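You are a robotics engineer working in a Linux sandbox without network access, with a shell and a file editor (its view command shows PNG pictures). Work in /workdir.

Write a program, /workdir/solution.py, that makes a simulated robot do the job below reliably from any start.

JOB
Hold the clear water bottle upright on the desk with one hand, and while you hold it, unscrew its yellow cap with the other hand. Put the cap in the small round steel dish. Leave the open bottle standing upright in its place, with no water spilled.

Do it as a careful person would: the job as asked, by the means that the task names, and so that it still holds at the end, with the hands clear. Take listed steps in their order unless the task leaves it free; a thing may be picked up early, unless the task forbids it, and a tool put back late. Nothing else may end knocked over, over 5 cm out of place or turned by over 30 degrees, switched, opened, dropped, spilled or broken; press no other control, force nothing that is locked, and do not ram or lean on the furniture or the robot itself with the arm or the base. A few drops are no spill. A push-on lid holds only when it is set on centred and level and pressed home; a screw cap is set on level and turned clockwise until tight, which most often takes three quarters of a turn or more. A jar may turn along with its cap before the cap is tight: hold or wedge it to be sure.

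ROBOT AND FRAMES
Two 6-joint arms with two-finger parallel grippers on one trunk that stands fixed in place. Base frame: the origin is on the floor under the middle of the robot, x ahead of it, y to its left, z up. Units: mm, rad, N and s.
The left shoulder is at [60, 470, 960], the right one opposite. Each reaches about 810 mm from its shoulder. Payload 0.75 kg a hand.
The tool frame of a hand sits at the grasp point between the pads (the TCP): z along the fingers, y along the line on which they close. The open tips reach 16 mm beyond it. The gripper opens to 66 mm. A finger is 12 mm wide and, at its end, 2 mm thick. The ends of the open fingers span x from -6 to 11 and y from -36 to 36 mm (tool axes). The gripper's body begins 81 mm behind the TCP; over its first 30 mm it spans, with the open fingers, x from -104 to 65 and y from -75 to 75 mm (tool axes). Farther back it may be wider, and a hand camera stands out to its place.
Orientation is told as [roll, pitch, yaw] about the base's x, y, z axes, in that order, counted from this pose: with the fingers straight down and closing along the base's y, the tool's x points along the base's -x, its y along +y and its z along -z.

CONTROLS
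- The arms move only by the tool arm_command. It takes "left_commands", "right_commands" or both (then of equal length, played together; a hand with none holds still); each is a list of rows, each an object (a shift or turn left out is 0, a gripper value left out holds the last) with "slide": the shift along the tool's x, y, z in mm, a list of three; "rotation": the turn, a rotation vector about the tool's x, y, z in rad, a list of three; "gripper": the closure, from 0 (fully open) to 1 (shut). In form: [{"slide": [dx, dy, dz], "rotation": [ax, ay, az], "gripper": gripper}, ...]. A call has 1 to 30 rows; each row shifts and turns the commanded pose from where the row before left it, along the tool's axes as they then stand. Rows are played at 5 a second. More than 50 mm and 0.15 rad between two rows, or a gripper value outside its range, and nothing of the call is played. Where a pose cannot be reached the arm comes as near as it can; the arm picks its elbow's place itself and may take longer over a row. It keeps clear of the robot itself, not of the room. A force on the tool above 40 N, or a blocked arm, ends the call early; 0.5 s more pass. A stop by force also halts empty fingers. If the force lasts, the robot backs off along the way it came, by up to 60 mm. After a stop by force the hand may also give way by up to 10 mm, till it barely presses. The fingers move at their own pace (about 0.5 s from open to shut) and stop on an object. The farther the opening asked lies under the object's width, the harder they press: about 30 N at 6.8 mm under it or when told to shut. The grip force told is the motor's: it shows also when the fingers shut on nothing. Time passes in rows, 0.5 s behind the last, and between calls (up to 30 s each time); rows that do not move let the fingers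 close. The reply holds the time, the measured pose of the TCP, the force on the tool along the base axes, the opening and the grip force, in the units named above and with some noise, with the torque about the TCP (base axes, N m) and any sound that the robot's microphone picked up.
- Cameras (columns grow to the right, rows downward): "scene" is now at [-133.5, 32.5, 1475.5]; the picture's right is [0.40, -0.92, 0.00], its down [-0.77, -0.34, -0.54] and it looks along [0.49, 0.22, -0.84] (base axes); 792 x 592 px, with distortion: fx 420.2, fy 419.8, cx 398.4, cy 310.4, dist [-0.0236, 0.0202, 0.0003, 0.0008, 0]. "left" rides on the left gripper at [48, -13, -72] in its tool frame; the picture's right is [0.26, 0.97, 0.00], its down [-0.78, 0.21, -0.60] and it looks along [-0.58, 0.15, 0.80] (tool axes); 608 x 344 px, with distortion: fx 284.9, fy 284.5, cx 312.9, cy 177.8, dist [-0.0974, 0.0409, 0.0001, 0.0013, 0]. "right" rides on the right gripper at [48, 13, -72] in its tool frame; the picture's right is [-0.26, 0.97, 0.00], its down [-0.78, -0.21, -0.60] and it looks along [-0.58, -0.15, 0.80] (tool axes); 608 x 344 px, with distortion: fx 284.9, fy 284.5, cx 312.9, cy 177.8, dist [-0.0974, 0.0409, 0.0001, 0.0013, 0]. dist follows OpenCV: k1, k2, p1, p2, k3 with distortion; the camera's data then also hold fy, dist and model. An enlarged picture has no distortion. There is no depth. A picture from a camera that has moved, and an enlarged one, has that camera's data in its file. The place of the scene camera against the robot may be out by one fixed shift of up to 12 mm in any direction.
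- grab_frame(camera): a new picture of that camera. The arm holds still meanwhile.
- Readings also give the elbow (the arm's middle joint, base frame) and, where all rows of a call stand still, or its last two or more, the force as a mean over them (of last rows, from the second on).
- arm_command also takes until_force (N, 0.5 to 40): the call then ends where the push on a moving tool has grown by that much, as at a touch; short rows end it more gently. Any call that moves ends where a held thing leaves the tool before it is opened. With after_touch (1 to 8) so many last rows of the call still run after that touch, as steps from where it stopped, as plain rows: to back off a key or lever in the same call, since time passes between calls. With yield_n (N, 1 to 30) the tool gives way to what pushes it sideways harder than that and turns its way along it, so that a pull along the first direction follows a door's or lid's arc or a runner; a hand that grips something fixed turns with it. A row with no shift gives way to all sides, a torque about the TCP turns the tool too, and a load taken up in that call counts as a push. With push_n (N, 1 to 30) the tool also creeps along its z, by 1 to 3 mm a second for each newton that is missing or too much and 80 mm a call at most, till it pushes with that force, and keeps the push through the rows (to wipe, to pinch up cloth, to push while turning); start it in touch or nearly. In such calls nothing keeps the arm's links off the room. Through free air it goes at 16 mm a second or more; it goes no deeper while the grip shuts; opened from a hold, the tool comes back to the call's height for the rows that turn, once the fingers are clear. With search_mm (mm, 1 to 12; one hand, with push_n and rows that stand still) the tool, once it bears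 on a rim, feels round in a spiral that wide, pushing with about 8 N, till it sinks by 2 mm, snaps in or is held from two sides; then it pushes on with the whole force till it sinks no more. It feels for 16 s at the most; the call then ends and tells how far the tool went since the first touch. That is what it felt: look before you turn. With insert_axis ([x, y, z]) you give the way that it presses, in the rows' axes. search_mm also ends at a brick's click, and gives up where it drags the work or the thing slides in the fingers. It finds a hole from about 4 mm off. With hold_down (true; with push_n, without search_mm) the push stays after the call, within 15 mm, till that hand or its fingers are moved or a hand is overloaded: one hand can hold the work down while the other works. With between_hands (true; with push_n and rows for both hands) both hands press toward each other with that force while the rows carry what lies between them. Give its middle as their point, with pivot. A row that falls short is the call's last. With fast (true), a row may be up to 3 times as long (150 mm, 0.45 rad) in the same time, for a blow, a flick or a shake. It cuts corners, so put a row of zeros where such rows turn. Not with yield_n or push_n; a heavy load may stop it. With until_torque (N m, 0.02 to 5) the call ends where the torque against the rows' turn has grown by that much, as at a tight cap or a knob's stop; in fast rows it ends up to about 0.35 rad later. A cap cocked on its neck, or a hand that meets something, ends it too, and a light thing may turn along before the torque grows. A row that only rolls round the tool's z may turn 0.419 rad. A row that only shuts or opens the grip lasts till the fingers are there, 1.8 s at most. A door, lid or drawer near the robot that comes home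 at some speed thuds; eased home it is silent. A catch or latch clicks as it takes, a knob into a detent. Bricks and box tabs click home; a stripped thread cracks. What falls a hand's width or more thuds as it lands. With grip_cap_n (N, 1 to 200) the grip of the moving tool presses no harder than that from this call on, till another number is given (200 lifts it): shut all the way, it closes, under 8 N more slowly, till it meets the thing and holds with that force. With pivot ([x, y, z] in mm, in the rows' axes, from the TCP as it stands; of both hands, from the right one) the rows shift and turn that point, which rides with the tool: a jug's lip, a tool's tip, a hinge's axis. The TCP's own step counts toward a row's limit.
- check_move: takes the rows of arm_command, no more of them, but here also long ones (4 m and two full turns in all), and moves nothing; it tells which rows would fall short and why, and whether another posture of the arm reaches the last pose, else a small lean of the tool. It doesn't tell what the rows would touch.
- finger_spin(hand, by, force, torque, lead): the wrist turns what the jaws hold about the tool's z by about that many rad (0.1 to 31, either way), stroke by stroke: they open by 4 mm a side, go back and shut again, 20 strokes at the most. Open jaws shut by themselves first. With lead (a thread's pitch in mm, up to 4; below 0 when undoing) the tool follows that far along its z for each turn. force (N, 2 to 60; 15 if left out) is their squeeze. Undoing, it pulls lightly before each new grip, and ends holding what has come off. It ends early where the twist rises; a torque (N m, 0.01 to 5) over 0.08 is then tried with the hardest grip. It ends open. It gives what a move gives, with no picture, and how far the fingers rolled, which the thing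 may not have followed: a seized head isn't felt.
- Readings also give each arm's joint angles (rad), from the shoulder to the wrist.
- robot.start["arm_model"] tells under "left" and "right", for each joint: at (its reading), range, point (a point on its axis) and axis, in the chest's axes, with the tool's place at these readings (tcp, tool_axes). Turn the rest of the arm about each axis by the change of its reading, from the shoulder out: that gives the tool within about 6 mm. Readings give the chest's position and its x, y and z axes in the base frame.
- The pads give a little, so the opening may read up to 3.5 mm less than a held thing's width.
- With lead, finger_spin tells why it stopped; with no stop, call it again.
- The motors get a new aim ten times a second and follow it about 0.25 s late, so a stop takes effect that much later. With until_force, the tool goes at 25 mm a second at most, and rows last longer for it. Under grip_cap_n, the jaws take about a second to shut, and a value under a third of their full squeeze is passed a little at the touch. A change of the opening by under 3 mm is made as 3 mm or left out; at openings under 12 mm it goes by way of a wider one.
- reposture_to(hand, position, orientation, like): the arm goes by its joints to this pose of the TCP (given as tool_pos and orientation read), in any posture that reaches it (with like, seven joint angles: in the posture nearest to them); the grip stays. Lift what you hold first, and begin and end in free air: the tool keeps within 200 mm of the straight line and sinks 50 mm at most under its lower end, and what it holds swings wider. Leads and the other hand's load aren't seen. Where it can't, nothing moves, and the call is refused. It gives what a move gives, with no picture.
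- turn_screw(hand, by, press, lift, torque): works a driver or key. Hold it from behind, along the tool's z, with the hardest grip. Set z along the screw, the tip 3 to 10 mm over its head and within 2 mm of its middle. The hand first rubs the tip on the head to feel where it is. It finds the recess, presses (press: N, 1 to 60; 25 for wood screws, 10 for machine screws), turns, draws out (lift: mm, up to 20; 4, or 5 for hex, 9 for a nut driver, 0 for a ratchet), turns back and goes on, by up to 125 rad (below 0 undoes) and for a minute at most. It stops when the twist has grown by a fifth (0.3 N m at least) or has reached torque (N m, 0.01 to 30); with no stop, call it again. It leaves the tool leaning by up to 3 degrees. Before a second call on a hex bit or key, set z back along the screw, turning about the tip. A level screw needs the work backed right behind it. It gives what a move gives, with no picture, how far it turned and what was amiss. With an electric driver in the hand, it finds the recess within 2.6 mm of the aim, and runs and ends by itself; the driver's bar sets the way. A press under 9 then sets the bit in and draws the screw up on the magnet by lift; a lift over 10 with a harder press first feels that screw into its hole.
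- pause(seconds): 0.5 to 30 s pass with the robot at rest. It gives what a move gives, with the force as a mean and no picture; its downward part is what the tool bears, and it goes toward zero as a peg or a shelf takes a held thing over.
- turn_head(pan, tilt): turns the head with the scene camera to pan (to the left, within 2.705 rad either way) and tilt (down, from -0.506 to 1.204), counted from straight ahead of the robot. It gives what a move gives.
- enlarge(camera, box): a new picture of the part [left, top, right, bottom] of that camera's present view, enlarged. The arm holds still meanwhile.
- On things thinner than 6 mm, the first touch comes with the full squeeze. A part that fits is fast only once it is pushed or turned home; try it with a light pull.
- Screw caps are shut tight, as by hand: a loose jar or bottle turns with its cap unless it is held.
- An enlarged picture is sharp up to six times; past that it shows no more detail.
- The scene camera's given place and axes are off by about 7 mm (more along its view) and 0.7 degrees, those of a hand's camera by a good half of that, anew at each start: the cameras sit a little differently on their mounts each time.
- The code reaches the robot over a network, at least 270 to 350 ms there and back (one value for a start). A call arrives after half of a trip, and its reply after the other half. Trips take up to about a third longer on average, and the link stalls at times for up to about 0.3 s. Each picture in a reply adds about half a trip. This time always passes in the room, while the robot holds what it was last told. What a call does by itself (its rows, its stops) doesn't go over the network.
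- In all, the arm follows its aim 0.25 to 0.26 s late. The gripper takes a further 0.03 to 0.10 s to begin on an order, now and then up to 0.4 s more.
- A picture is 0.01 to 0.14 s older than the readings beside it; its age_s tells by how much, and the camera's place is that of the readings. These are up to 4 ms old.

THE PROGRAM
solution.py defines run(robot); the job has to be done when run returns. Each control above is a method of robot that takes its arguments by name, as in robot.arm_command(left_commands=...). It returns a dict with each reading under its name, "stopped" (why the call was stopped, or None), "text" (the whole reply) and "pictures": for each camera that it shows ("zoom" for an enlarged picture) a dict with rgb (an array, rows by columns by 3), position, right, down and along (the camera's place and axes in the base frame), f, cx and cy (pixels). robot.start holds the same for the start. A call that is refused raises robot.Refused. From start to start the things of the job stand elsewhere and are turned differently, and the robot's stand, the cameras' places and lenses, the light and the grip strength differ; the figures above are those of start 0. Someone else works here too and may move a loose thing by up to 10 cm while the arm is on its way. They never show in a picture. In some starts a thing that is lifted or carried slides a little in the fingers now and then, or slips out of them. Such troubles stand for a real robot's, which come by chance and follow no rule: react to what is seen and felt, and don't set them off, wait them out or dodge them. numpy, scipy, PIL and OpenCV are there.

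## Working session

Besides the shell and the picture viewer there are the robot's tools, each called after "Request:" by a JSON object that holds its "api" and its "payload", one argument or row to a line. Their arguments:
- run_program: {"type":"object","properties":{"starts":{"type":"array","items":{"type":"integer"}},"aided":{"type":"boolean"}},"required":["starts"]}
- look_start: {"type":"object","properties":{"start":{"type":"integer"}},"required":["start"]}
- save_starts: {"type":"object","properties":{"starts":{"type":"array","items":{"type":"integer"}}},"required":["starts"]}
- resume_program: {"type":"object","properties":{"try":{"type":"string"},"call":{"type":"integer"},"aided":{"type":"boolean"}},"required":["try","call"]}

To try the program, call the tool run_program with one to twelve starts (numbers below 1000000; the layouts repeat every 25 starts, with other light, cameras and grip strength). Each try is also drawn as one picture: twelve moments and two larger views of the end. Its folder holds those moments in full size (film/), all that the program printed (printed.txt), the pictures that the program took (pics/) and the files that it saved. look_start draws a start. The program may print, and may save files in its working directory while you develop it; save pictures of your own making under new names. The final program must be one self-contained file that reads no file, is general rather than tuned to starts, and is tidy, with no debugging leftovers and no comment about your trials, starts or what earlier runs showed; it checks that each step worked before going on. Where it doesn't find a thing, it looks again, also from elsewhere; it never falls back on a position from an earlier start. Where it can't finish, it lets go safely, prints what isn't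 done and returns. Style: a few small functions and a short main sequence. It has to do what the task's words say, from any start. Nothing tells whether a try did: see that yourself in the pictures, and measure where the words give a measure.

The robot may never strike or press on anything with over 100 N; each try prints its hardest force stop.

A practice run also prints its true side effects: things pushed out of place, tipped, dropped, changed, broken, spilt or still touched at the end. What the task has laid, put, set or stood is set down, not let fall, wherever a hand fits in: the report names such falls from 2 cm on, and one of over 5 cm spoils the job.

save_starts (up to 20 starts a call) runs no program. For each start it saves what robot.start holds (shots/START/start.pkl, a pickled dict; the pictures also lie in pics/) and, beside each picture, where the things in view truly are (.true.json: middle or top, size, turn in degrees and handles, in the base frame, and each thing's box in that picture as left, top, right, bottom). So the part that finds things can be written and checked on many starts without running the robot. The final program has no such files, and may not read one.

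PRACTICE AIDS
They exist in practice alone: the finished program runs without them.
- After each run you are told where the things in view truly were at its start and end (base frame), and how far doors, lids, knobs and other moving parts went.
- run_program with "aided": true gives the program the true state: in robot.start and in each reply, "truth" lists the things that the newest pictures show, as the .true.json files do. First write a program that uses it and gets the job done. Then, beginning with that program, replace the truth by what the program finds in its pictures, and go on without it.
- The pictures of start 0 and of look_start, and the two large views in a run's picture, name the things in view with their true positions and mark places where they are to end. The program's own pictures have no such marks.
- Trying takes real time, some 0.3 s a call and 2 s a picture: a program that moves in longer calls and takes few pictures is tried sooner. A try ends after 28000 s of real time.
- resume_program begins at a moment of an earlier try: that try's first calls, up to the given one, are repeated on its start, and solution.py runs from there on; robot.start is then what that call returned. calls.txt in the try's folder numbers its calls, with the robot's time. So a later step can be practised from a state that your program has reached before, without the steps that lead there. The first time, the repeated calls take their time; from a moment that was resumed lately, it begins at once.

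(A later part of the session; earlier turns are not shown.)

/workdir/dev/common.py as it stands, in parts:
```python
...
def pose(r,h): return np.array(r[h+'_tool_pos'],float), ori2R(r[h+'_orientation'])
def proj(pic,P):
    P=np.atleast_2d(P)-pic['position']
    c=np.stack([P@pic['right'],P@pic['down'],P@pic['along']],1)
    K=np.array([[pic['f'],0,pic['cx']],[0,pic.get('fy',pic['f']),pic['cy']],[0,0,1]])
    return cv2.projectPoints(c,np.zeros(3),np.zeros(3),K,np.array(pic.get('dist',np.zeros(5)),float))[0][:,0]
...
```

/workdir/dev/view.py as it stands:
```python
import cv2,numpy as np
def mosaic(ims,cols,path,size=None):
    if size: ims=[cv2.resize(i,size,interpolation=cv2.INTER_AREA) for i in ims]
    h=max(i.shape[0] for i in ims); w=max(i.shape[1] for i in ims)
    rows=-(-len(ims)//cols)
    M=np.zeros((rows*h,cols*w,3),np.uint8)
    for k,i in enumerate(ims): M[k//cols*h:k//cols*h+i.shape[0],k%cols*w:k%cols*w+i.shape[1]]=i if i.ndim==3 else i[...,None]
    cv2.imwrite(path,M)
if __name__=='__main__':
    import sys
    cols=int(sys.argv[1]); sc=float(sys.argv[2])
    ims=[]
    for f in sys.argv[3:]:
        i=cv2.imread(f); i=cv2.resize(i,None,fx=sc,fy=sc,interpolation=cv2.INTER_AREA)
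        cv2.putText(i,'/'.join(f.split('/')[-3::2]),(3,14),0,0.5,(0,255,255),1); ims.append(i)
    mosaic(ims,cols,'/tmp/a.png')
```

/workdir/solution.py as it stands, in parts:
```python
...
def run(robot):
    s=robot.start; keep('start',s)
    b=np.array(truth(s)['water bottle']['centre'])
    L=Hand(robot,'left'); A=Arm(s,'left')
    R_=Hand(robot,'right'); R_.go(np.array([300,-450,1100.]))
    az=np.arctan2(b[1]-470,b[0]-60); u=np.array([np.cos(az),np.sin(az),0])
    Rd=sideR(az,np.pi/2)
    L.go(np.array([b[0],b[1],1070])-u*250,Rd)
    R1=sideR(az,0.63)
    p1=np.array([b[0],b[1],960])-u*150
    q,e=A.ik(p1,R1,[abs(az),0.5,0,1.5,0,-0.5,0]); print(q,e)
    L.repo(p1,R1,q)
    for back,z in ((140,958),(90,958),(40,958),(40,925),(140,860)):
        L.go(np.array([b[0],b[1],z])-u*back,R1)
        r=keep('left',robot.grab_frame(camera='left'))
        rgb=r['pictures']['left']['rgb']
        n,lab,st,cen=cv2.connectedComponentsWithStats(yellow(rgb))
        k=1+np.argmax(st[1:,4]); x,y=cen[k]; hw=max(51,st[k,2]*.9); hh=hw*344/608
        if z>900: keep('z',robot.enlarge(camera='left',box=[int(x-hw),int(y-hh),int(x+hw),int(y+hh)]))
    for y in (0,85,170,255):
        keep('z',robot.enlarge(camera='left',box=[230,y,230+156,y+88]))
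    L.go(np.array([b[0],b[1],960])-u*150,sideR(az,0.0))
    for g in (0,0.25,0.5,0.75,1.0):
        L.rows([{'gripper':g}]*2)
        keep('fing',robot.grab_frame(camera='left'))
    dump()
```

View /tmp/a.png

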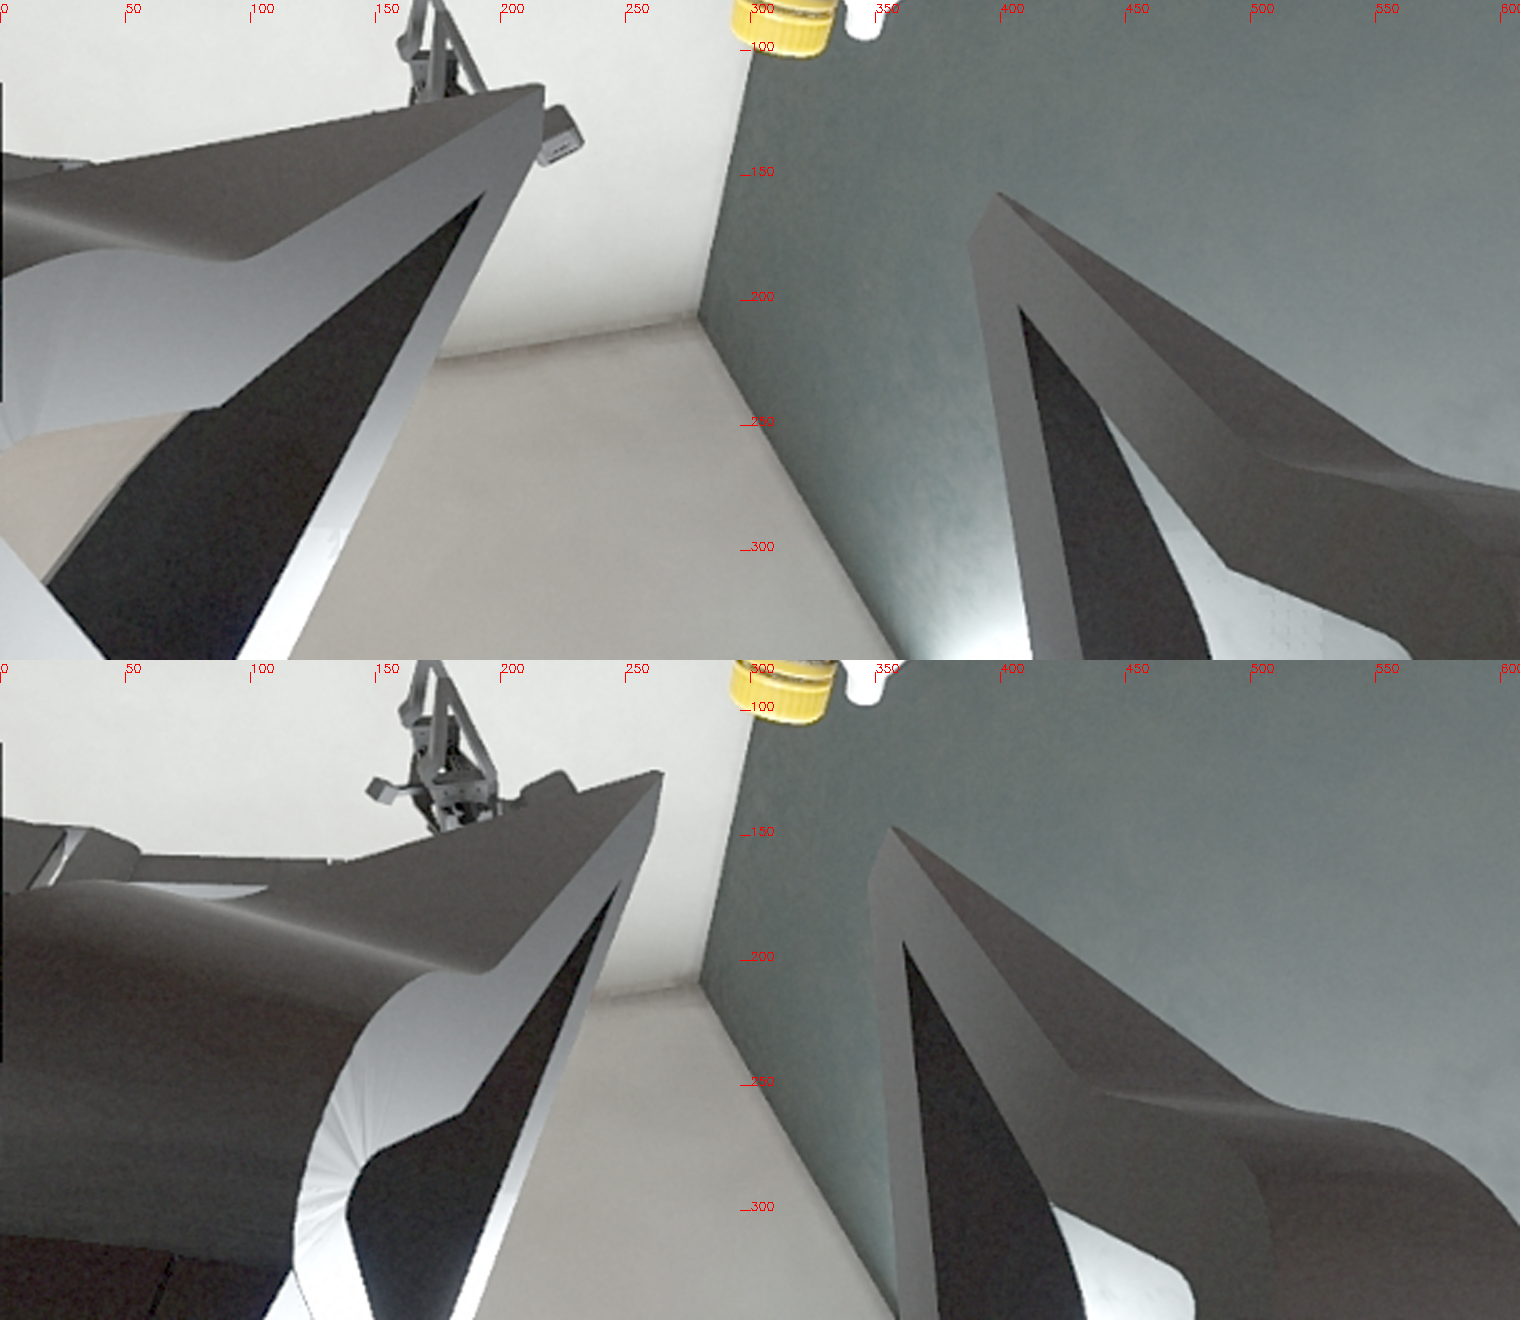

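```bash
cd /workdir; cat > /tmp/fing.py <<'E'
import sys; sys.path.insert(0,'dev')
from common import *
from view import *
from scipy.optimize import least_squares
from scipy.ndimage import map_coordinates
L=pickle.load(open('runs/005_start8/log.pkl','rb'))
pics=[];W=[]
for t,r in L:
    if 'left_tool_pos' in r: last=r
    if t=='fing': pics.append(r['pictures']['left']); W.append(last['left_gripper_width']); P,R=pose(last,'left')
p=pics[-1]
cam=dict(p); cam['position']=np.array([48,-13,-72.]); 
for k in('right','down','along'): cam[k]=R.T@p[k]; print(k,cam[k])
K=np.array([[p['f'],0,p['cx']],[0,p['fy'],p['cy']],[0,0,1]])
def ray(u):
    x=cv2.undistortPoints(np.array([[u]],float),K,p['dist'])[0,0]; return cam['right']*x[0]+cam['down']*x[1]+cam['along']
def tri(ul,ur):
    a,b=ray(ul),ray(ur); t=np.linalg.lstsq(np.stack([a,-b],1),[0,-66,0],rcond=None)[0]; return cam['position']+a*t[0],cam['position']+b*t[1]
for n,ul,ur in(('A',(217,114),(400,157)),('B',(216,137),(387,176)),('W',(193.5,156.5),(407.5,202))): print(n,tri(ul,ur))
def onplane(u,y): d=ray(u); return cam['position']+d*(y-cam['position'][1])/d[1]
y0=tri((217,114),(400,157))[0][1]
print([onplane(u,y0) for u in((115,343),(95,343),(89,242),(100,182))]); print([onplane(u,y0+66) for u in((412,343),(433,343),(491,307),(490,252))])
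def segs(v,w):
    ax,az,bx,bz,fx,wx,wz,w1,w2,ox,oy,ox2,oy2=v[:13]
    return [((ax,0,az),(bx,0,bz)),((bx,0,bz),(fx,0,-30)),((wx,0,wz),(w1,0,-30)),((wx,0,wz),(w2,0,-25)),((ox,oy,az),(ox2,oy2,-20))]
def pts(v,w,sy,n=20):
    out=[]
    for a,b in segs(v,w):
        t=np.linspace(.15,.9,n)[:,None]; q=np.array(a)*(1-t)+np.array(b)*t; q[:,1]=sy*(q[:,1]+w/2)+v[13]; out.append(proj(cam,q))
    return np.array(out)
A=tri((217,114),(400,157))[0];B=tri((216,137),(387,176))[0];Wd=tri((193.5,156.5),(407.5,202))[0]
def atz(a,b,z): return a[0]+(b[0]-a[0])*(z-a[2])/(b[2]-a[2])
v=np.array([A[0],A[2],B[0],B[2],atz(B,onplane((115,343),y0),-30),Wd[0],Wd[2],atz(Wd,onplane((95,343),y0),-30),atz(Wd,onplane((89,242),y0),-25),A[0],1.5,14,18,y0+33])
def f0(x):
    vv=v.copy(); vv[11:13]=x
    o=[]
    for sy,a,b in((-1,(212,114),(42,145)),(1,(401,157),(560,262))):
        u=pts(vv,66,sy)[4,-1]; d=np.subtract(b,a); o.append(((u-a)[0]*d[1]-(u-a)[1]*d[0])/np.linalg.norm(d))
    return o
v[11:13]=least_squares(f0,v[11:13]).x
print(v)
G=[cv2.GaussianBlur(np.sqrt(q['rgb'].mean(2)),(0,0),0.7) for q in pics]
for rad in (5,3,2,1.5):
    T=[]
    for g,w in zip(G[:4],W):
        for sy in(-1,1):
            u=pts(v,w,sy); d=np.gradient(u,axis=1); d/=np.linalg.norm(d,axis=2,keepdims=True); nrm=d[...,::-1]*[1,-1]
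            s=np.arange(-rad,rad+.01,.1); S=u[:,:,None]+nrm[:,:,None]*s[:,None]
            val=lambda S:map_coordinates(g,[S[...,1],S[...,0]],order=3,mode='nearest')
            gr=np.abs(val(S+nrm[:,:,None]*.5)-val(S-nrm[:,:,None]*.5)); k=gr.argmax(2)
            T.append((w,sy,u+nrm*s[k][...,None],nrm,np.minimum(gr.max(2),.3)/.3*(u[...,1]<340)))
    r=least_squares(lambda v:np.concatenate([(((pts(v,w,sy)-t)*n).sum(2)*wt).ravel() for w,sy,t,n,wt in T]),v,loss='cauchy',f_scale=.5); v=r.x
    print(v,np.median(np.abs(r.fun)))
o=[]
for q,w in zip(pics[:4],W):
    im=cv2.resize((255*(q['rgb'][...,::-1]/255.)**0.5).astype(np.uint8),None,fx=2,fy=2,interpolation=cv2.INTER_CUBIC)
    for sy in(-1,1):
        for u in pts(v,w,sy).reshape(-1,2): cv2.circle(im,tuple(int(round(x)) for x in u*2+.5),1,(0,0,255),-1)
    o.append(im[180:,150:1050])
mosaic(o,2,'/tmp/a.png')
E
python3 /tmp/fing.py
```

```text
right [ 0.256  0.967 -0.001]
down [-0.776  0.205 -0.596]
along [-0.576  0.153  0.803]
A (array([  2.6  , -33.951,  15.545]), array([ 2.505, 32.049, 15.496]))
B (array([ -7.539, -34.177,  17.57 ]), array([-7.892, 31.82 , 17.351]))
W (array([ -1.61 , -34.815,  -4.791]), array([-1.76 , 31.184, -4.902]))
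[array([-11.993, -33.951, -50.941]), array([ -4.141, -33.951, -54.031]), array([ 14.046, -33.951, -48.926]), array([ 20.554, -33.951, -44.376])]
[array([-20.61 ,  32.049, -40.07 ]), array([-12.012,  32.049, -43.606]), array([  8.258,  32.049, -45.482]), array([ 14.319,  32.049, -37.255])]
[  2.6    15.545  -7.539  17.57  -10.632  -1.61   -4.791  -2.906   5.559   2.6     1.5     6.953  23.276  -0.951]
[-41.678  26.328  -8.81   18.077 -11.406  -0.58   -9.406  -2.804   4.127   0.6    -3.905   8.91   18.478  -1.312] 0.46456207617541234
[-39.933  29.37   -9.124  13.945 -11.468  -0.506  -9.537  -2.908   3.515  -0.429  -4.317   8.673  19.102  -1.372] 0.4592866126275084
[-48.93   34.388  -9.115  13.275 -11.485  -0.703 -11.087  -2.891   3.543  -1.381  -6.689   8.651  19.174  -1.353] 0.3037497569206179
[-55.852  38.373  -9.068  13.189 -11.401  -0.647  -9.986  -2.822   3.527  -2.139  -8.56    8.617  19.255  -1.336] 0.21784571518464135
```

View /tmp/a.png

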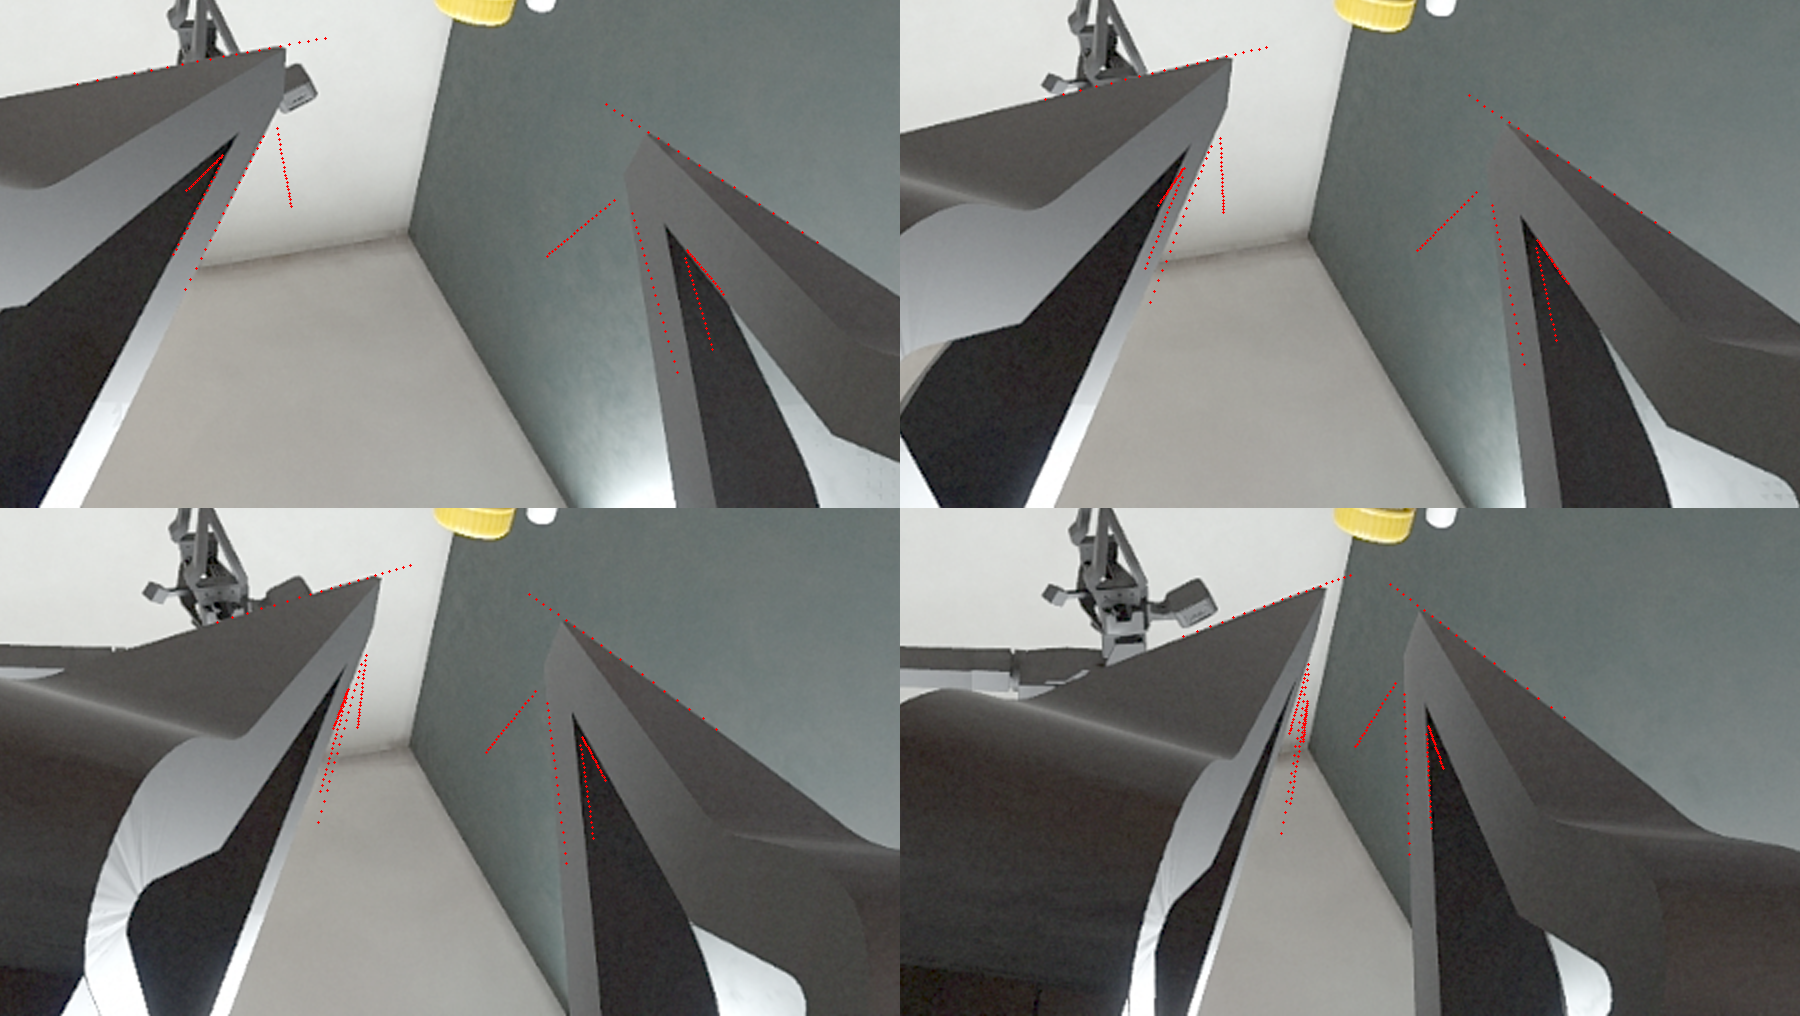

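```bash
cd /workdir; python3 - <<'E'
s=open('/tmp/fing.py').read()
head=s[:s.index('def segs')]
body='''
# each edge: (x0,y0,x1,y1) at fixed z0,z1 ; the tip edge: (y0,z0,y1,z1) at fixed x0,x1
ZS=[(14,-30),(-8,-35),(-8,-30),(12,-25),(12,-25)]
def segs(v):
    o=[((v[0+4*i],v[1+4*i],z0),(v[2+4*i],v[3+4*i],z1)) for i,(z0,z1) in enumerate(ZS)]
    return o+[((1.5,v[20],v[21]),(-6.5,v[20],v[22]))]
def pts(v,w,sy,n=20):
    out=[]
    for a,b in segs(v):
        t=np.linspace(0,1,n)[:,None]; q=np.array(a)*(1-t)+np.array(b)*t; q[:,1]=sy*(q[:,1]+w/2)+v[23]; out.append(proj(cam,q))
    return np.array(out)
H={(66,-1):[((216,137),(115,343)),((193.5,156.5),(95,343)),((193.5,156.5),(89,242)),((212,114),(42,145)),((217,114),(100,182)),((217,114),(216,137))],
(66,1):[((387,176),(412,343)),((407.5,202),(433,343)),((407.5,202),(491,307)),((401,157),(560,262)),((400,157),(490,252)),((400,157),(387,176))],
(33,-1):[((262,148),(189,343)),((247,168),(180,343)),((247,168),(184,262)),((261,125),(140,160)),((265,125),(198,202)),((265,125),(262,148))],
(33,1):[((347,166),(359,343)),((361,192),(375,343)),((361,192),(420,298)),((357,146),(500,251)),((356,146),(428,245)),((356,146),(347,166))]}
def f0(v):
    o=[]
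    for (w,sy),ls in H.items():
        for u,(a,b) in zip(pts(v,w,sy,2),ls):
            d=np.subtract(b,a); o+=list(((u-a)[:,0]*d[1]-(u-a)[:,1]*d[0])/np.linalg.norm(d))
    return o
v=np.r_[-8,0,-12,2, -2,0,-5,2, 0,0,6,2, 3,3,8,20, 3,0,12,2, 0,16,17,-1.]
r=least_squares(f0,v); v=r.x; print(v,np.std(r.fun))
'''
tail=s[s.index('G=[cv2'):].replace('for rad in (5,3,2,1.5)','for rad in (2.5,2,1.5,1.5)')
open('/tmp/fing2.py','w').write(head+body+tail+'\nprint(np.array(segs(v)).round(2).tolist(),v[23])')
E
python3 /tmp/fing2.py | tail -7
```

```text
[array([-20.61 ,  32.049, -40.07 ]), array([-12.012,  32.049, -43.606]), array([  8.258,  32.049, -45.482]), array([ 14.319,  32.049, -37.255])]
[ -6.973  -0.552 -25.007   4.388  -6.655   2.333 -17.228   5.3    -3.107   2.501   0.833   4.962   3.417   1.798   9.407  21.601   3.494  -0.094   9.066   5.154  -0.71   13.9    15.307  -1.477] 0.4419163139720297
[ -8.467  -0.12  -25.18    4.603  -7.036   2.473 -17.637   5.518  -3.122   2.493   0.746   5.068   2.905   3.67    9.723  21.159   3.052   0.238   9.44    4.796  -0.353  15.779  16.051  -1.474] 0.14522490822454015
[ -8.311  -0.151 -25.226   4.627  -7.003   2.469 -17.607   5.501  -3.104   2.476   0.758   5.063   2.935   3.613   9.769  21.054   3.039   0.248   9.456   4.78   -0.35   15.958  16.058  -1.48 ] 0.12112387322895649
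[ -8.323  -0.144 -25.223   4.622  -7.011   2.471 -17.637   5.511  -3.111   2.478   0.764   5.066   2.938   3.598   9.767  21.055   3.026   0.255   9.447   4.79   -0.345  15.986  16.081  -1.477] 0.11117056003006039
[ -8.317  -0.143 -25.215   4.621  -7.016   2.473 -17.609   5.5    -3.111   2.482   0.773   5.06    2.938   3.6     9.77   21.052   3.041   0.242   9.451   4.785  -0.347  15.988  16.071  -1.478] 0.10803107238285242
[[[-8.32, -0.14, 14.0], [-25.22, 4.62, -30.0]], [[-7.02, 2.47, -8.0], [-17.61, 5.5, -35.0]], [[-3.11, 2.48, -8.0], [0.77, 5.06, -30.0]], [[2.94, 3.6, 12.0], [9.77, 21.05, -25.0]], [[3.04, 0.24, 12.0], [9.45, 4.78, -25.0]], [[1.5, -0.35, 15.99], [-6.5, -0.35, 16.07]]] -1.4783901593045659
```

View /tmp/a.png

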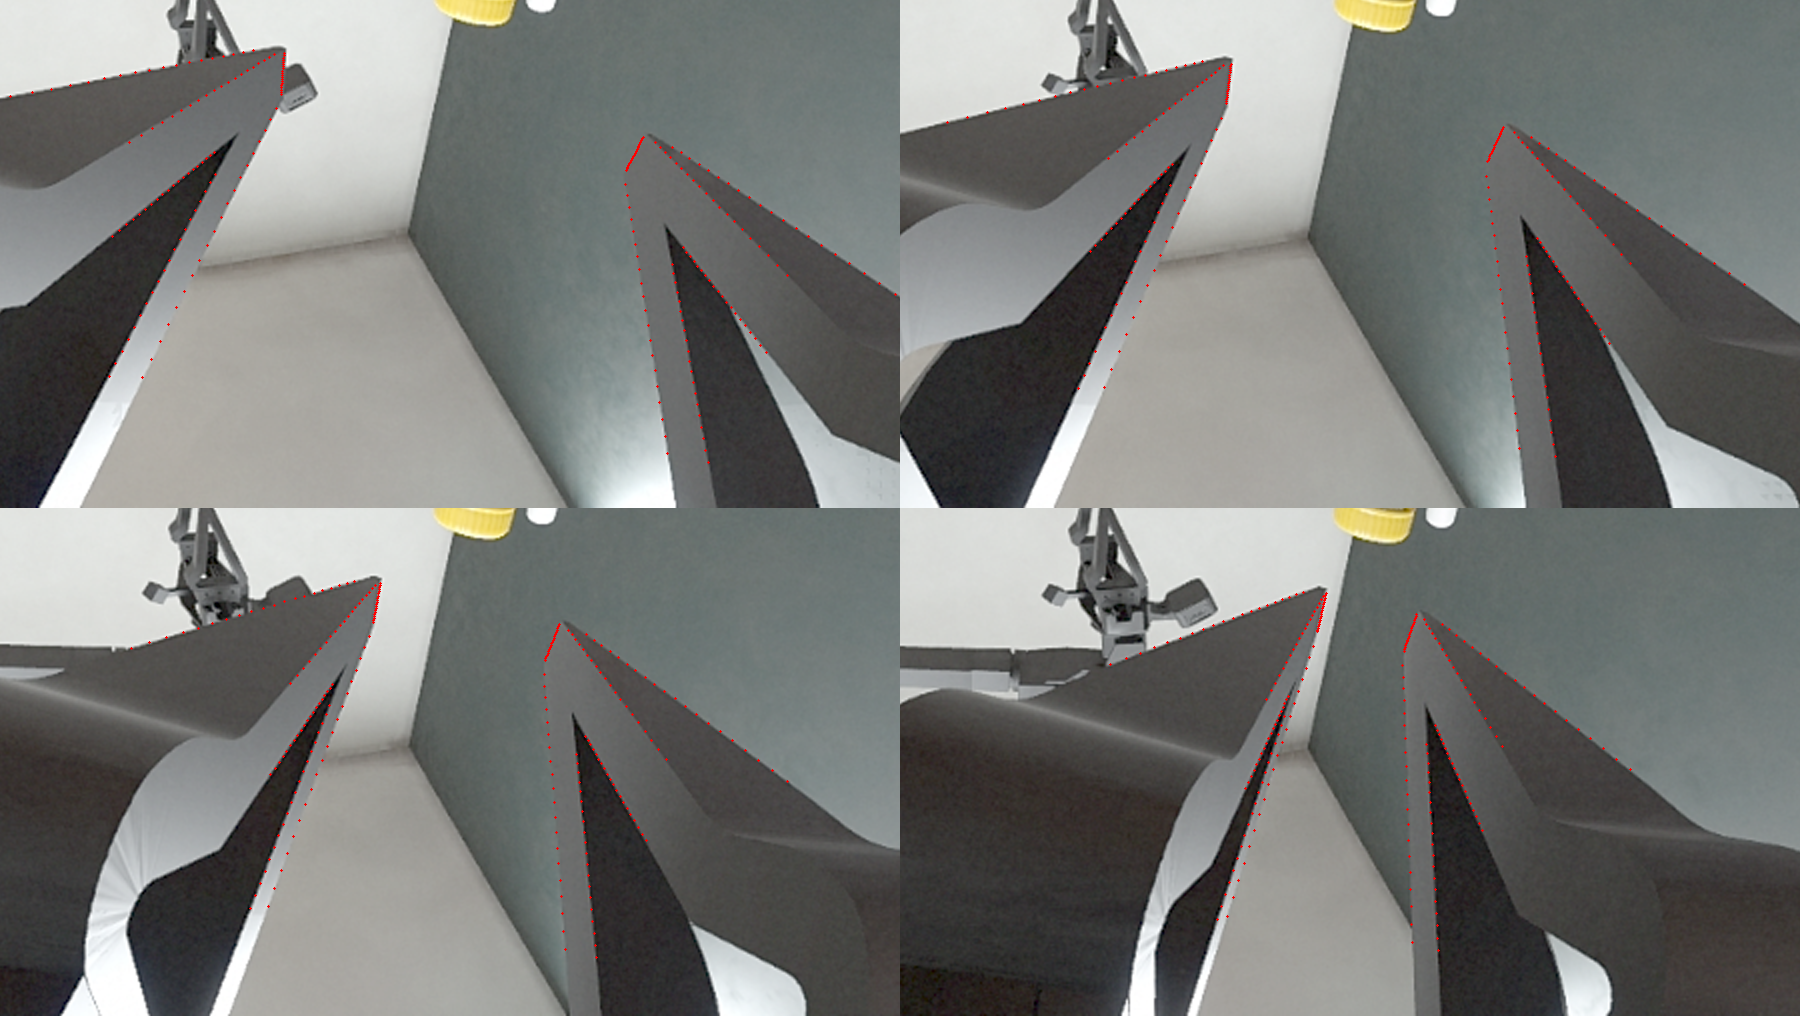

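```bash
cd /workdir; cat > dev/vis.py <<'E'
from scipy.ndimage import map_coordinates
from scipy.optimize import least_squares, minimize
FINGER_EDGES=np.array([[[-8.32,-0.14,14.0],[-25.22,4.62,-30.0]],[[-7.02,2.47,-8.0],[-17.61,5.5,-35.0]],[[-3.11,2.48,-8.0],[0.77,5.06,-30.0]],
  [[2.94,3.6,12.0],[9.77,21.05,-25.0]],[[3.04,0.24,12.0],[9.45,4.78,-25.0]],[[1.5,-0.35,16.0],[-6.5,-0.35,16.07]]])+FSHIFT
def project(cam,pts):
    d=np.asarray(pts)-cam['position']
    z=d@cam['along']; x=d@cam['right']/z; y=d@cam['down']/z
    k1,k2,p1,p2,k3=cam.get('dist',np.zeros(5)); r2=x*x+y*y; g=1+r2*(k1+r2*(k2+r2*k3))
    return np.stack([cam['f']*(x*g+2*p1*x*y+p2*(r2+2*x*x))+cam['cx'],cam.get('fy',cam['f'])*(y*g+p1*(r2+2*y*y)+2*p2*x*y)+cam['cy']],-1)
def calibrate(pic,cam,width):
    t=np.linspace(0,1,16)[:,None]
    e=FINGER_EDGES[:,None,0]*(1-t)+FINGER_EDGES[:,None,1]*t+[0,width/2,0]
    e=np.concatenate([e,e*[1,-1,1]])
    d=np.gradient(project(cam,e),axis=1); nrm=d[...,::-1]*[1,-1]/np.linalg.norm(d,axis=2,keepdims=True)
    grey=np.log(pic['rgb'].mean(2)+10)
    def score(shifts,gx,gy):
        u=project(cam,e-shifts[:,None,None]); at=[u[...,1],u[...,0]]
        g=map_coordinates(gx,at,order=1)*nrm[...,0]+map_coordinates(gy,at,order=1)*nrm[...,1]
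        return np.abs(np.tanh(g/0.04).mean(2)).mean(1)
    best=np.zeros(3)
    for blur,step,n in((2.0,1.0,9),(1.0,0.3,4),(0.8,0.1,3)):
        g=cv2.GaussianBlur(grey,(0,0),blur); gy,gx=np.gradient(g)
        if blur<1.5: gx=gx/3; gy=gy/3
        a=np.arange(-n,n+1)*step; S=best+np.stack(np.meshgrid(a,a,a),-1).reshape(-1,3)
        sc=score(S,gx,gy); best=S[sc.argmax()]
    return best,sc.max()
E
cat > /tmp/cal.py <<'E'
import sys,time; sys.path.insert(0,'dev')
from common import *
from view import *
FSHIFT=np.zeros(3)
exec(open('dev/vis.py').read())
ims=[];O=[]
for i in range(40):
    s=pickle.load(open(f'shots/{i}/start.pkl','rb'))
    for h,sy in (('left',-1),('right',1)):
        p=s['pictures'][h]; P,R=pose(s,h)
        cam=dict(p); cam['position']=np.array([48,13*sy,-72.])
        for k in('right','down','along'): cam[k]=R.T@p[k]
        t=time.time(); b,sc=calibrate(p,cam,66.)
        g=R.T@(p['position']-P)-cam['position']
        print(i,h,b.round(1),round(sc,2),g.round(1),round(time.time()-t,2)); O.append(np.r_[b,g])
        cam['position']=cam['position']+b
        im=(255*(p['rgb'][...,::-1]/255.)**0.6).astype(np.uint8)
        e=FINGER_EDGES+[0,33,0]
        for u in project(cam,np.concatenate([e,e*[1,-1,1]])): cv2.line(im,tuple(np.round(u[0]).astype(int)),tuple(np.round(u[1]).astype(int)),(0,0,255))
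        ims.append(im[80:240,150:470])
O=np.array(O)
for k in(0,1): print(O[k::2].mean(0),O[k::2].std(0)); print([np.corrcoef(O[k::2,j],O[k::2,j+3])[0,1].round(2) for j in range(3)])
mosaic(ims[:48],6,'/tmp/a.png')
E
python3 /tmp/cal.py | awk 'NR<=24 || NR>80'; python3 /tmp/cal.py | head -80 | sed 's/.*\] \([0-9.]*\) \[.*/\1/' | sort | head -5
```

```text
0 left [-5.3 -2.3 -2.1] 0.68 [-0.3  1.6 -1. ] 0.31
0 right [-7.   0.2  0.2] 0.62 [-0.7  0.4  0.1] 0.19
1 left [-5.8 -2.7  2.7] 0.67 [-0.7 -0.7 -1.1] 0.17
1 right [-8.4 -2.1  4.1] 0.56 [-0.3 -0.9  0.1] 0.18
2 left [-6.9  3.  -1.7] 0.66 [-0.3  1.1 -0.9] 0.18
2 right [-4.2  0.9 -5.5] 0.65 [-0.6 -0.1 -0.5] 0.17
3 left [-5.2 -5.6 -8.6] 0.72 [ 1.3  1.2 -0.6] 0.18
3 right [-8.4  3.9 -4.5] 0.64 [ 0.5  0.6 -0.1] 0.21
4 left [-9.7  4.2  1.5] 0.8 [-1.  -0.  -0.9] 0.18
4 right [-5.2 -0.5 -6.9] 0.66 [-0.1 -0.6  0.1] 0.19
5 left [-5.2 -0.4 -5.3] 0.73 [ 1.2  0.  -0.8] 0.17
5 right [-5.1 -0.5 -1. ] 0.59 [ 1.   0.2 -0.3] 0.24
6 left [-8.   3.   1.2] 0.64 [-0.1 -1.2 -1.3] 0.19
6 right [-5.1 -0.7  2.6] 0.59 [ 1.  -0.7 -0. ] 0.16
7 left [-4.7 -0.2  2.5] 0.72 [ 1.   1.5 -1.1] 0.16
7 right [-7.   4.4  4. ] 0.68 [-0.1  0.6  0.1] 0.16
8 left [ 0.1  1.2 -0.7] 0.69 [-0.8  1.  -0.6] 0.16
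8 right [-9.3 -1.1  2.5] 0.48 [-0.5  0.1  0. ] 0.17
9 left [-4.3 -2.7 -0. ] 0.62 [ 1.6  0.7 -1. ] 0.17
9 right [-9.5 -2.   0.5] 0.46 [ 0.9  0.5 -0. ] 0.16
10 left [-8.8 -1.1 -2.9] 0.48 [ 1.9  0.8 -0.9] 0.17
10 right [-1.9 -2.8 -3.4] 0.64 [ 1.   0.2 -0.1] 0.18
11 left [-6.5 -2.5  0.3] 0.64 [-0.4 -0.7 -0.9] 0.18
11 right [-4.4  1.7 -0.6] 0.57 [ 0.2 -1.2 -0.2] 0.19
[-5.458  0.397 -0.443  0.309  0.236 -0.922] [3.024 2.743 2.851 0.907 1.002 0.176]
[np.float64(0.01), np.float64(-0.12), np.float64(-0.39)]
[-6.055 -0.195 -0.277  0.292 -0.204 -0.037] [2.833 2.702 4.488 0.644 0.567 0.355]
[np.float64(-0.14), np.float64(-0.01), np.float64(-0.04)]
0.34
0.39
0.39
0.41
0.43
```

View /tmp/a.png

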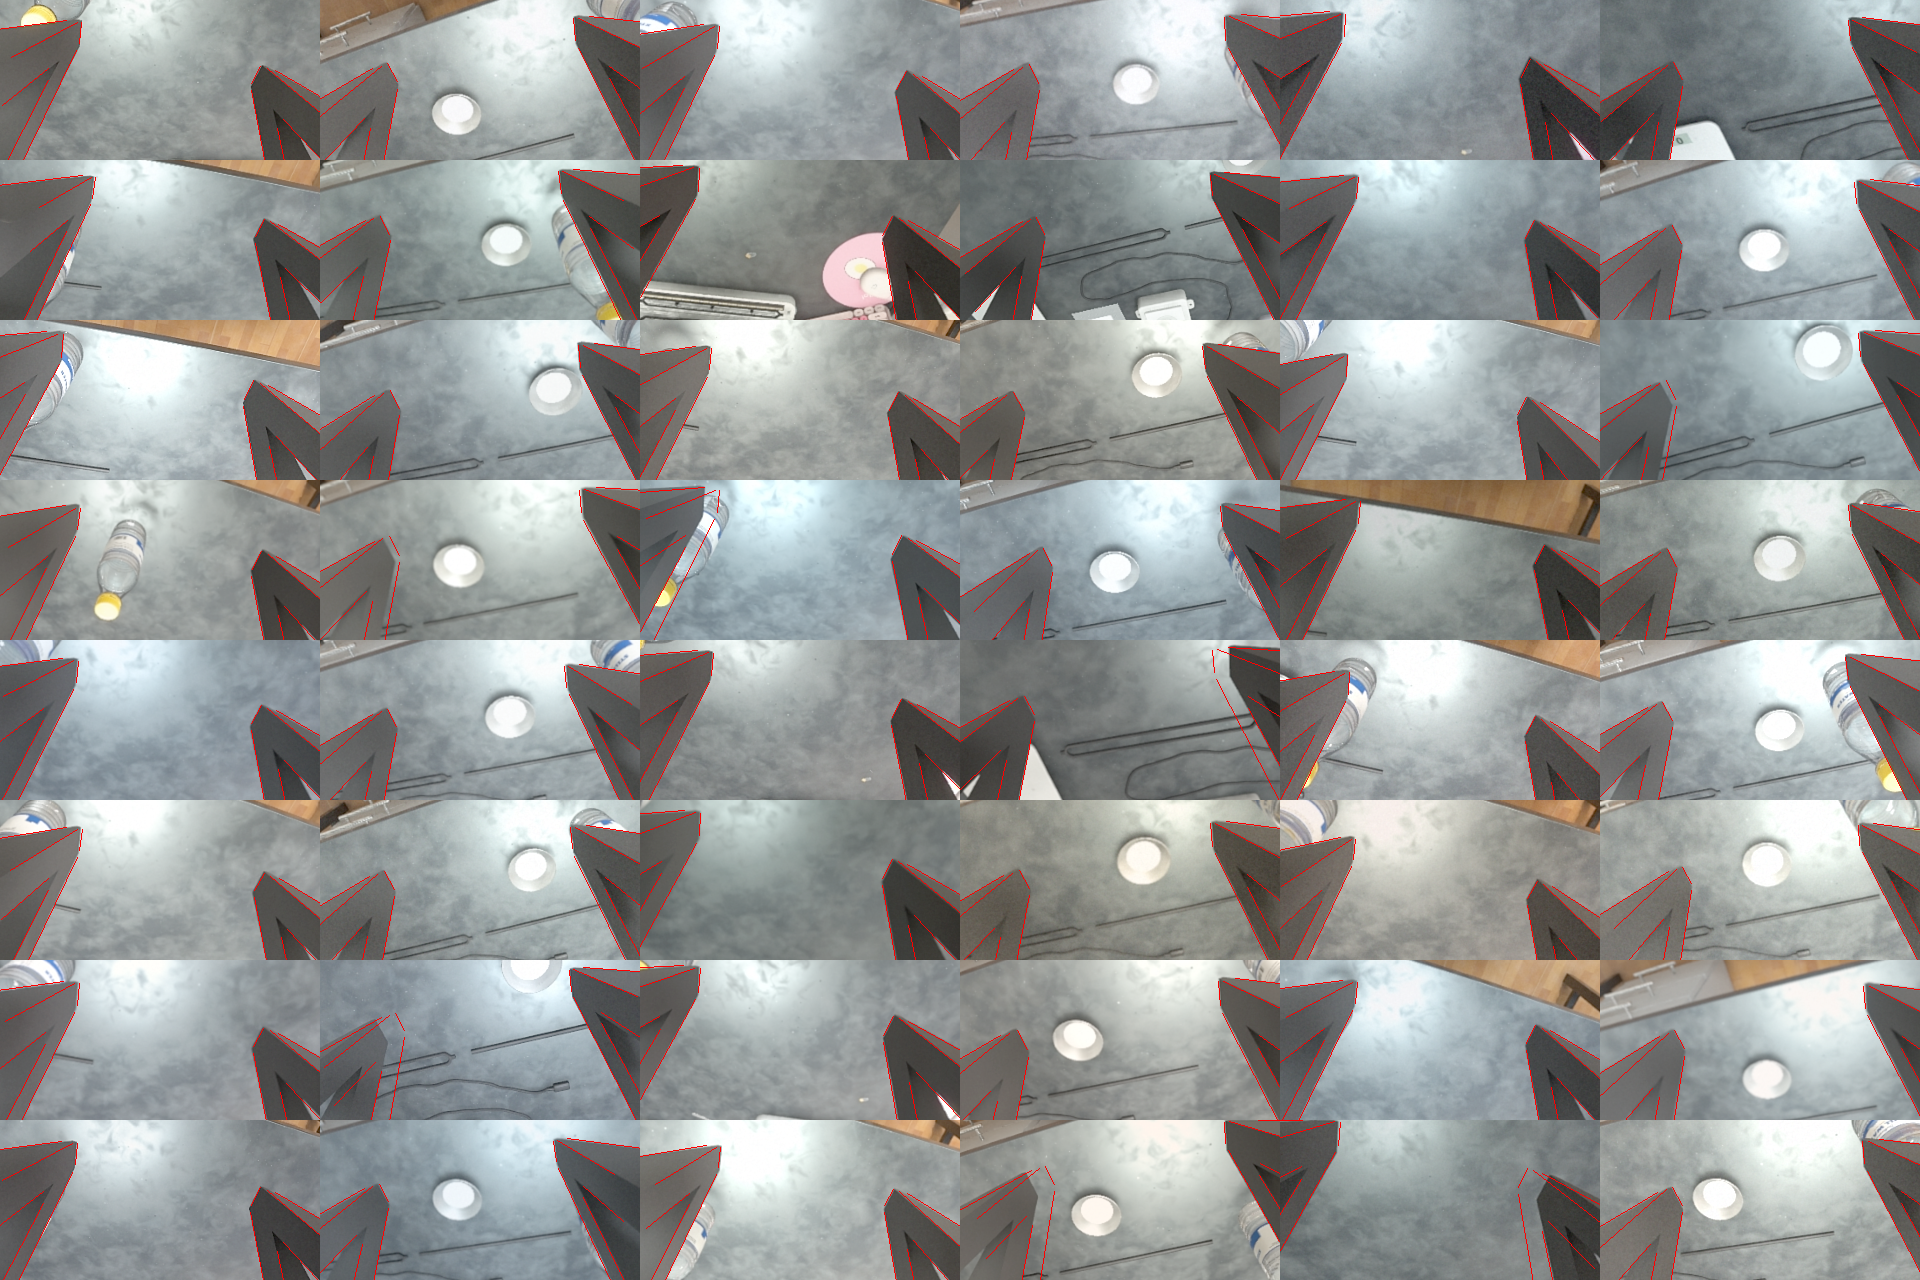

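```bash
cd /workdir; sed -i 's/FSHIFT=np.zeros(3)/FSHIFT=np.array([6.2,0,0.5])/' /tmp/cal.py; sed -i 's/(2.0,1.0,9)/(2.0,1.0,12)/' dev/vis.py; python3 /tmp/cal.py > /tmp/o.txt; tail -4 /tmp/o.txt;  head -80 /tmp/o.txt| sed 's/\(.*\)\] \([0-9.]*\) \[.*/\2 \1/' | sort | head -8
```

```text
[ 0.548  0.39   0.62   0.309  0.236 -0.922] [3.385 2.635 3.248 0.907 1.002 0.176]
[np.float64(-0.06), np.float64(-0.09), np.float64(-0.21)]
[-0.423 -0.102  1.81   0.292 -0.204 -0.037] [3.455 2.708 4.433 0.644 0.567 0.355]
[np.float64(-0.18), np.float64(-0.01), np.float64(-0.12)]
0.54 16 right [-1.1  2.1  4.6
0.55 36 right [-4.5 -3.9  8.4
0.56 1 right [-2.2 -2.1  4.6
0.56 38 right [-0.1 -2.   6.5
0.57 11 right [ 1.8  1.7 -0.1
0.57 20 right [ 1.4 -2.3  3.4
0.57 9 right [-4.3 -1.5  4.3
0.58 24 right [ 1.2 -2.3  4.3
```

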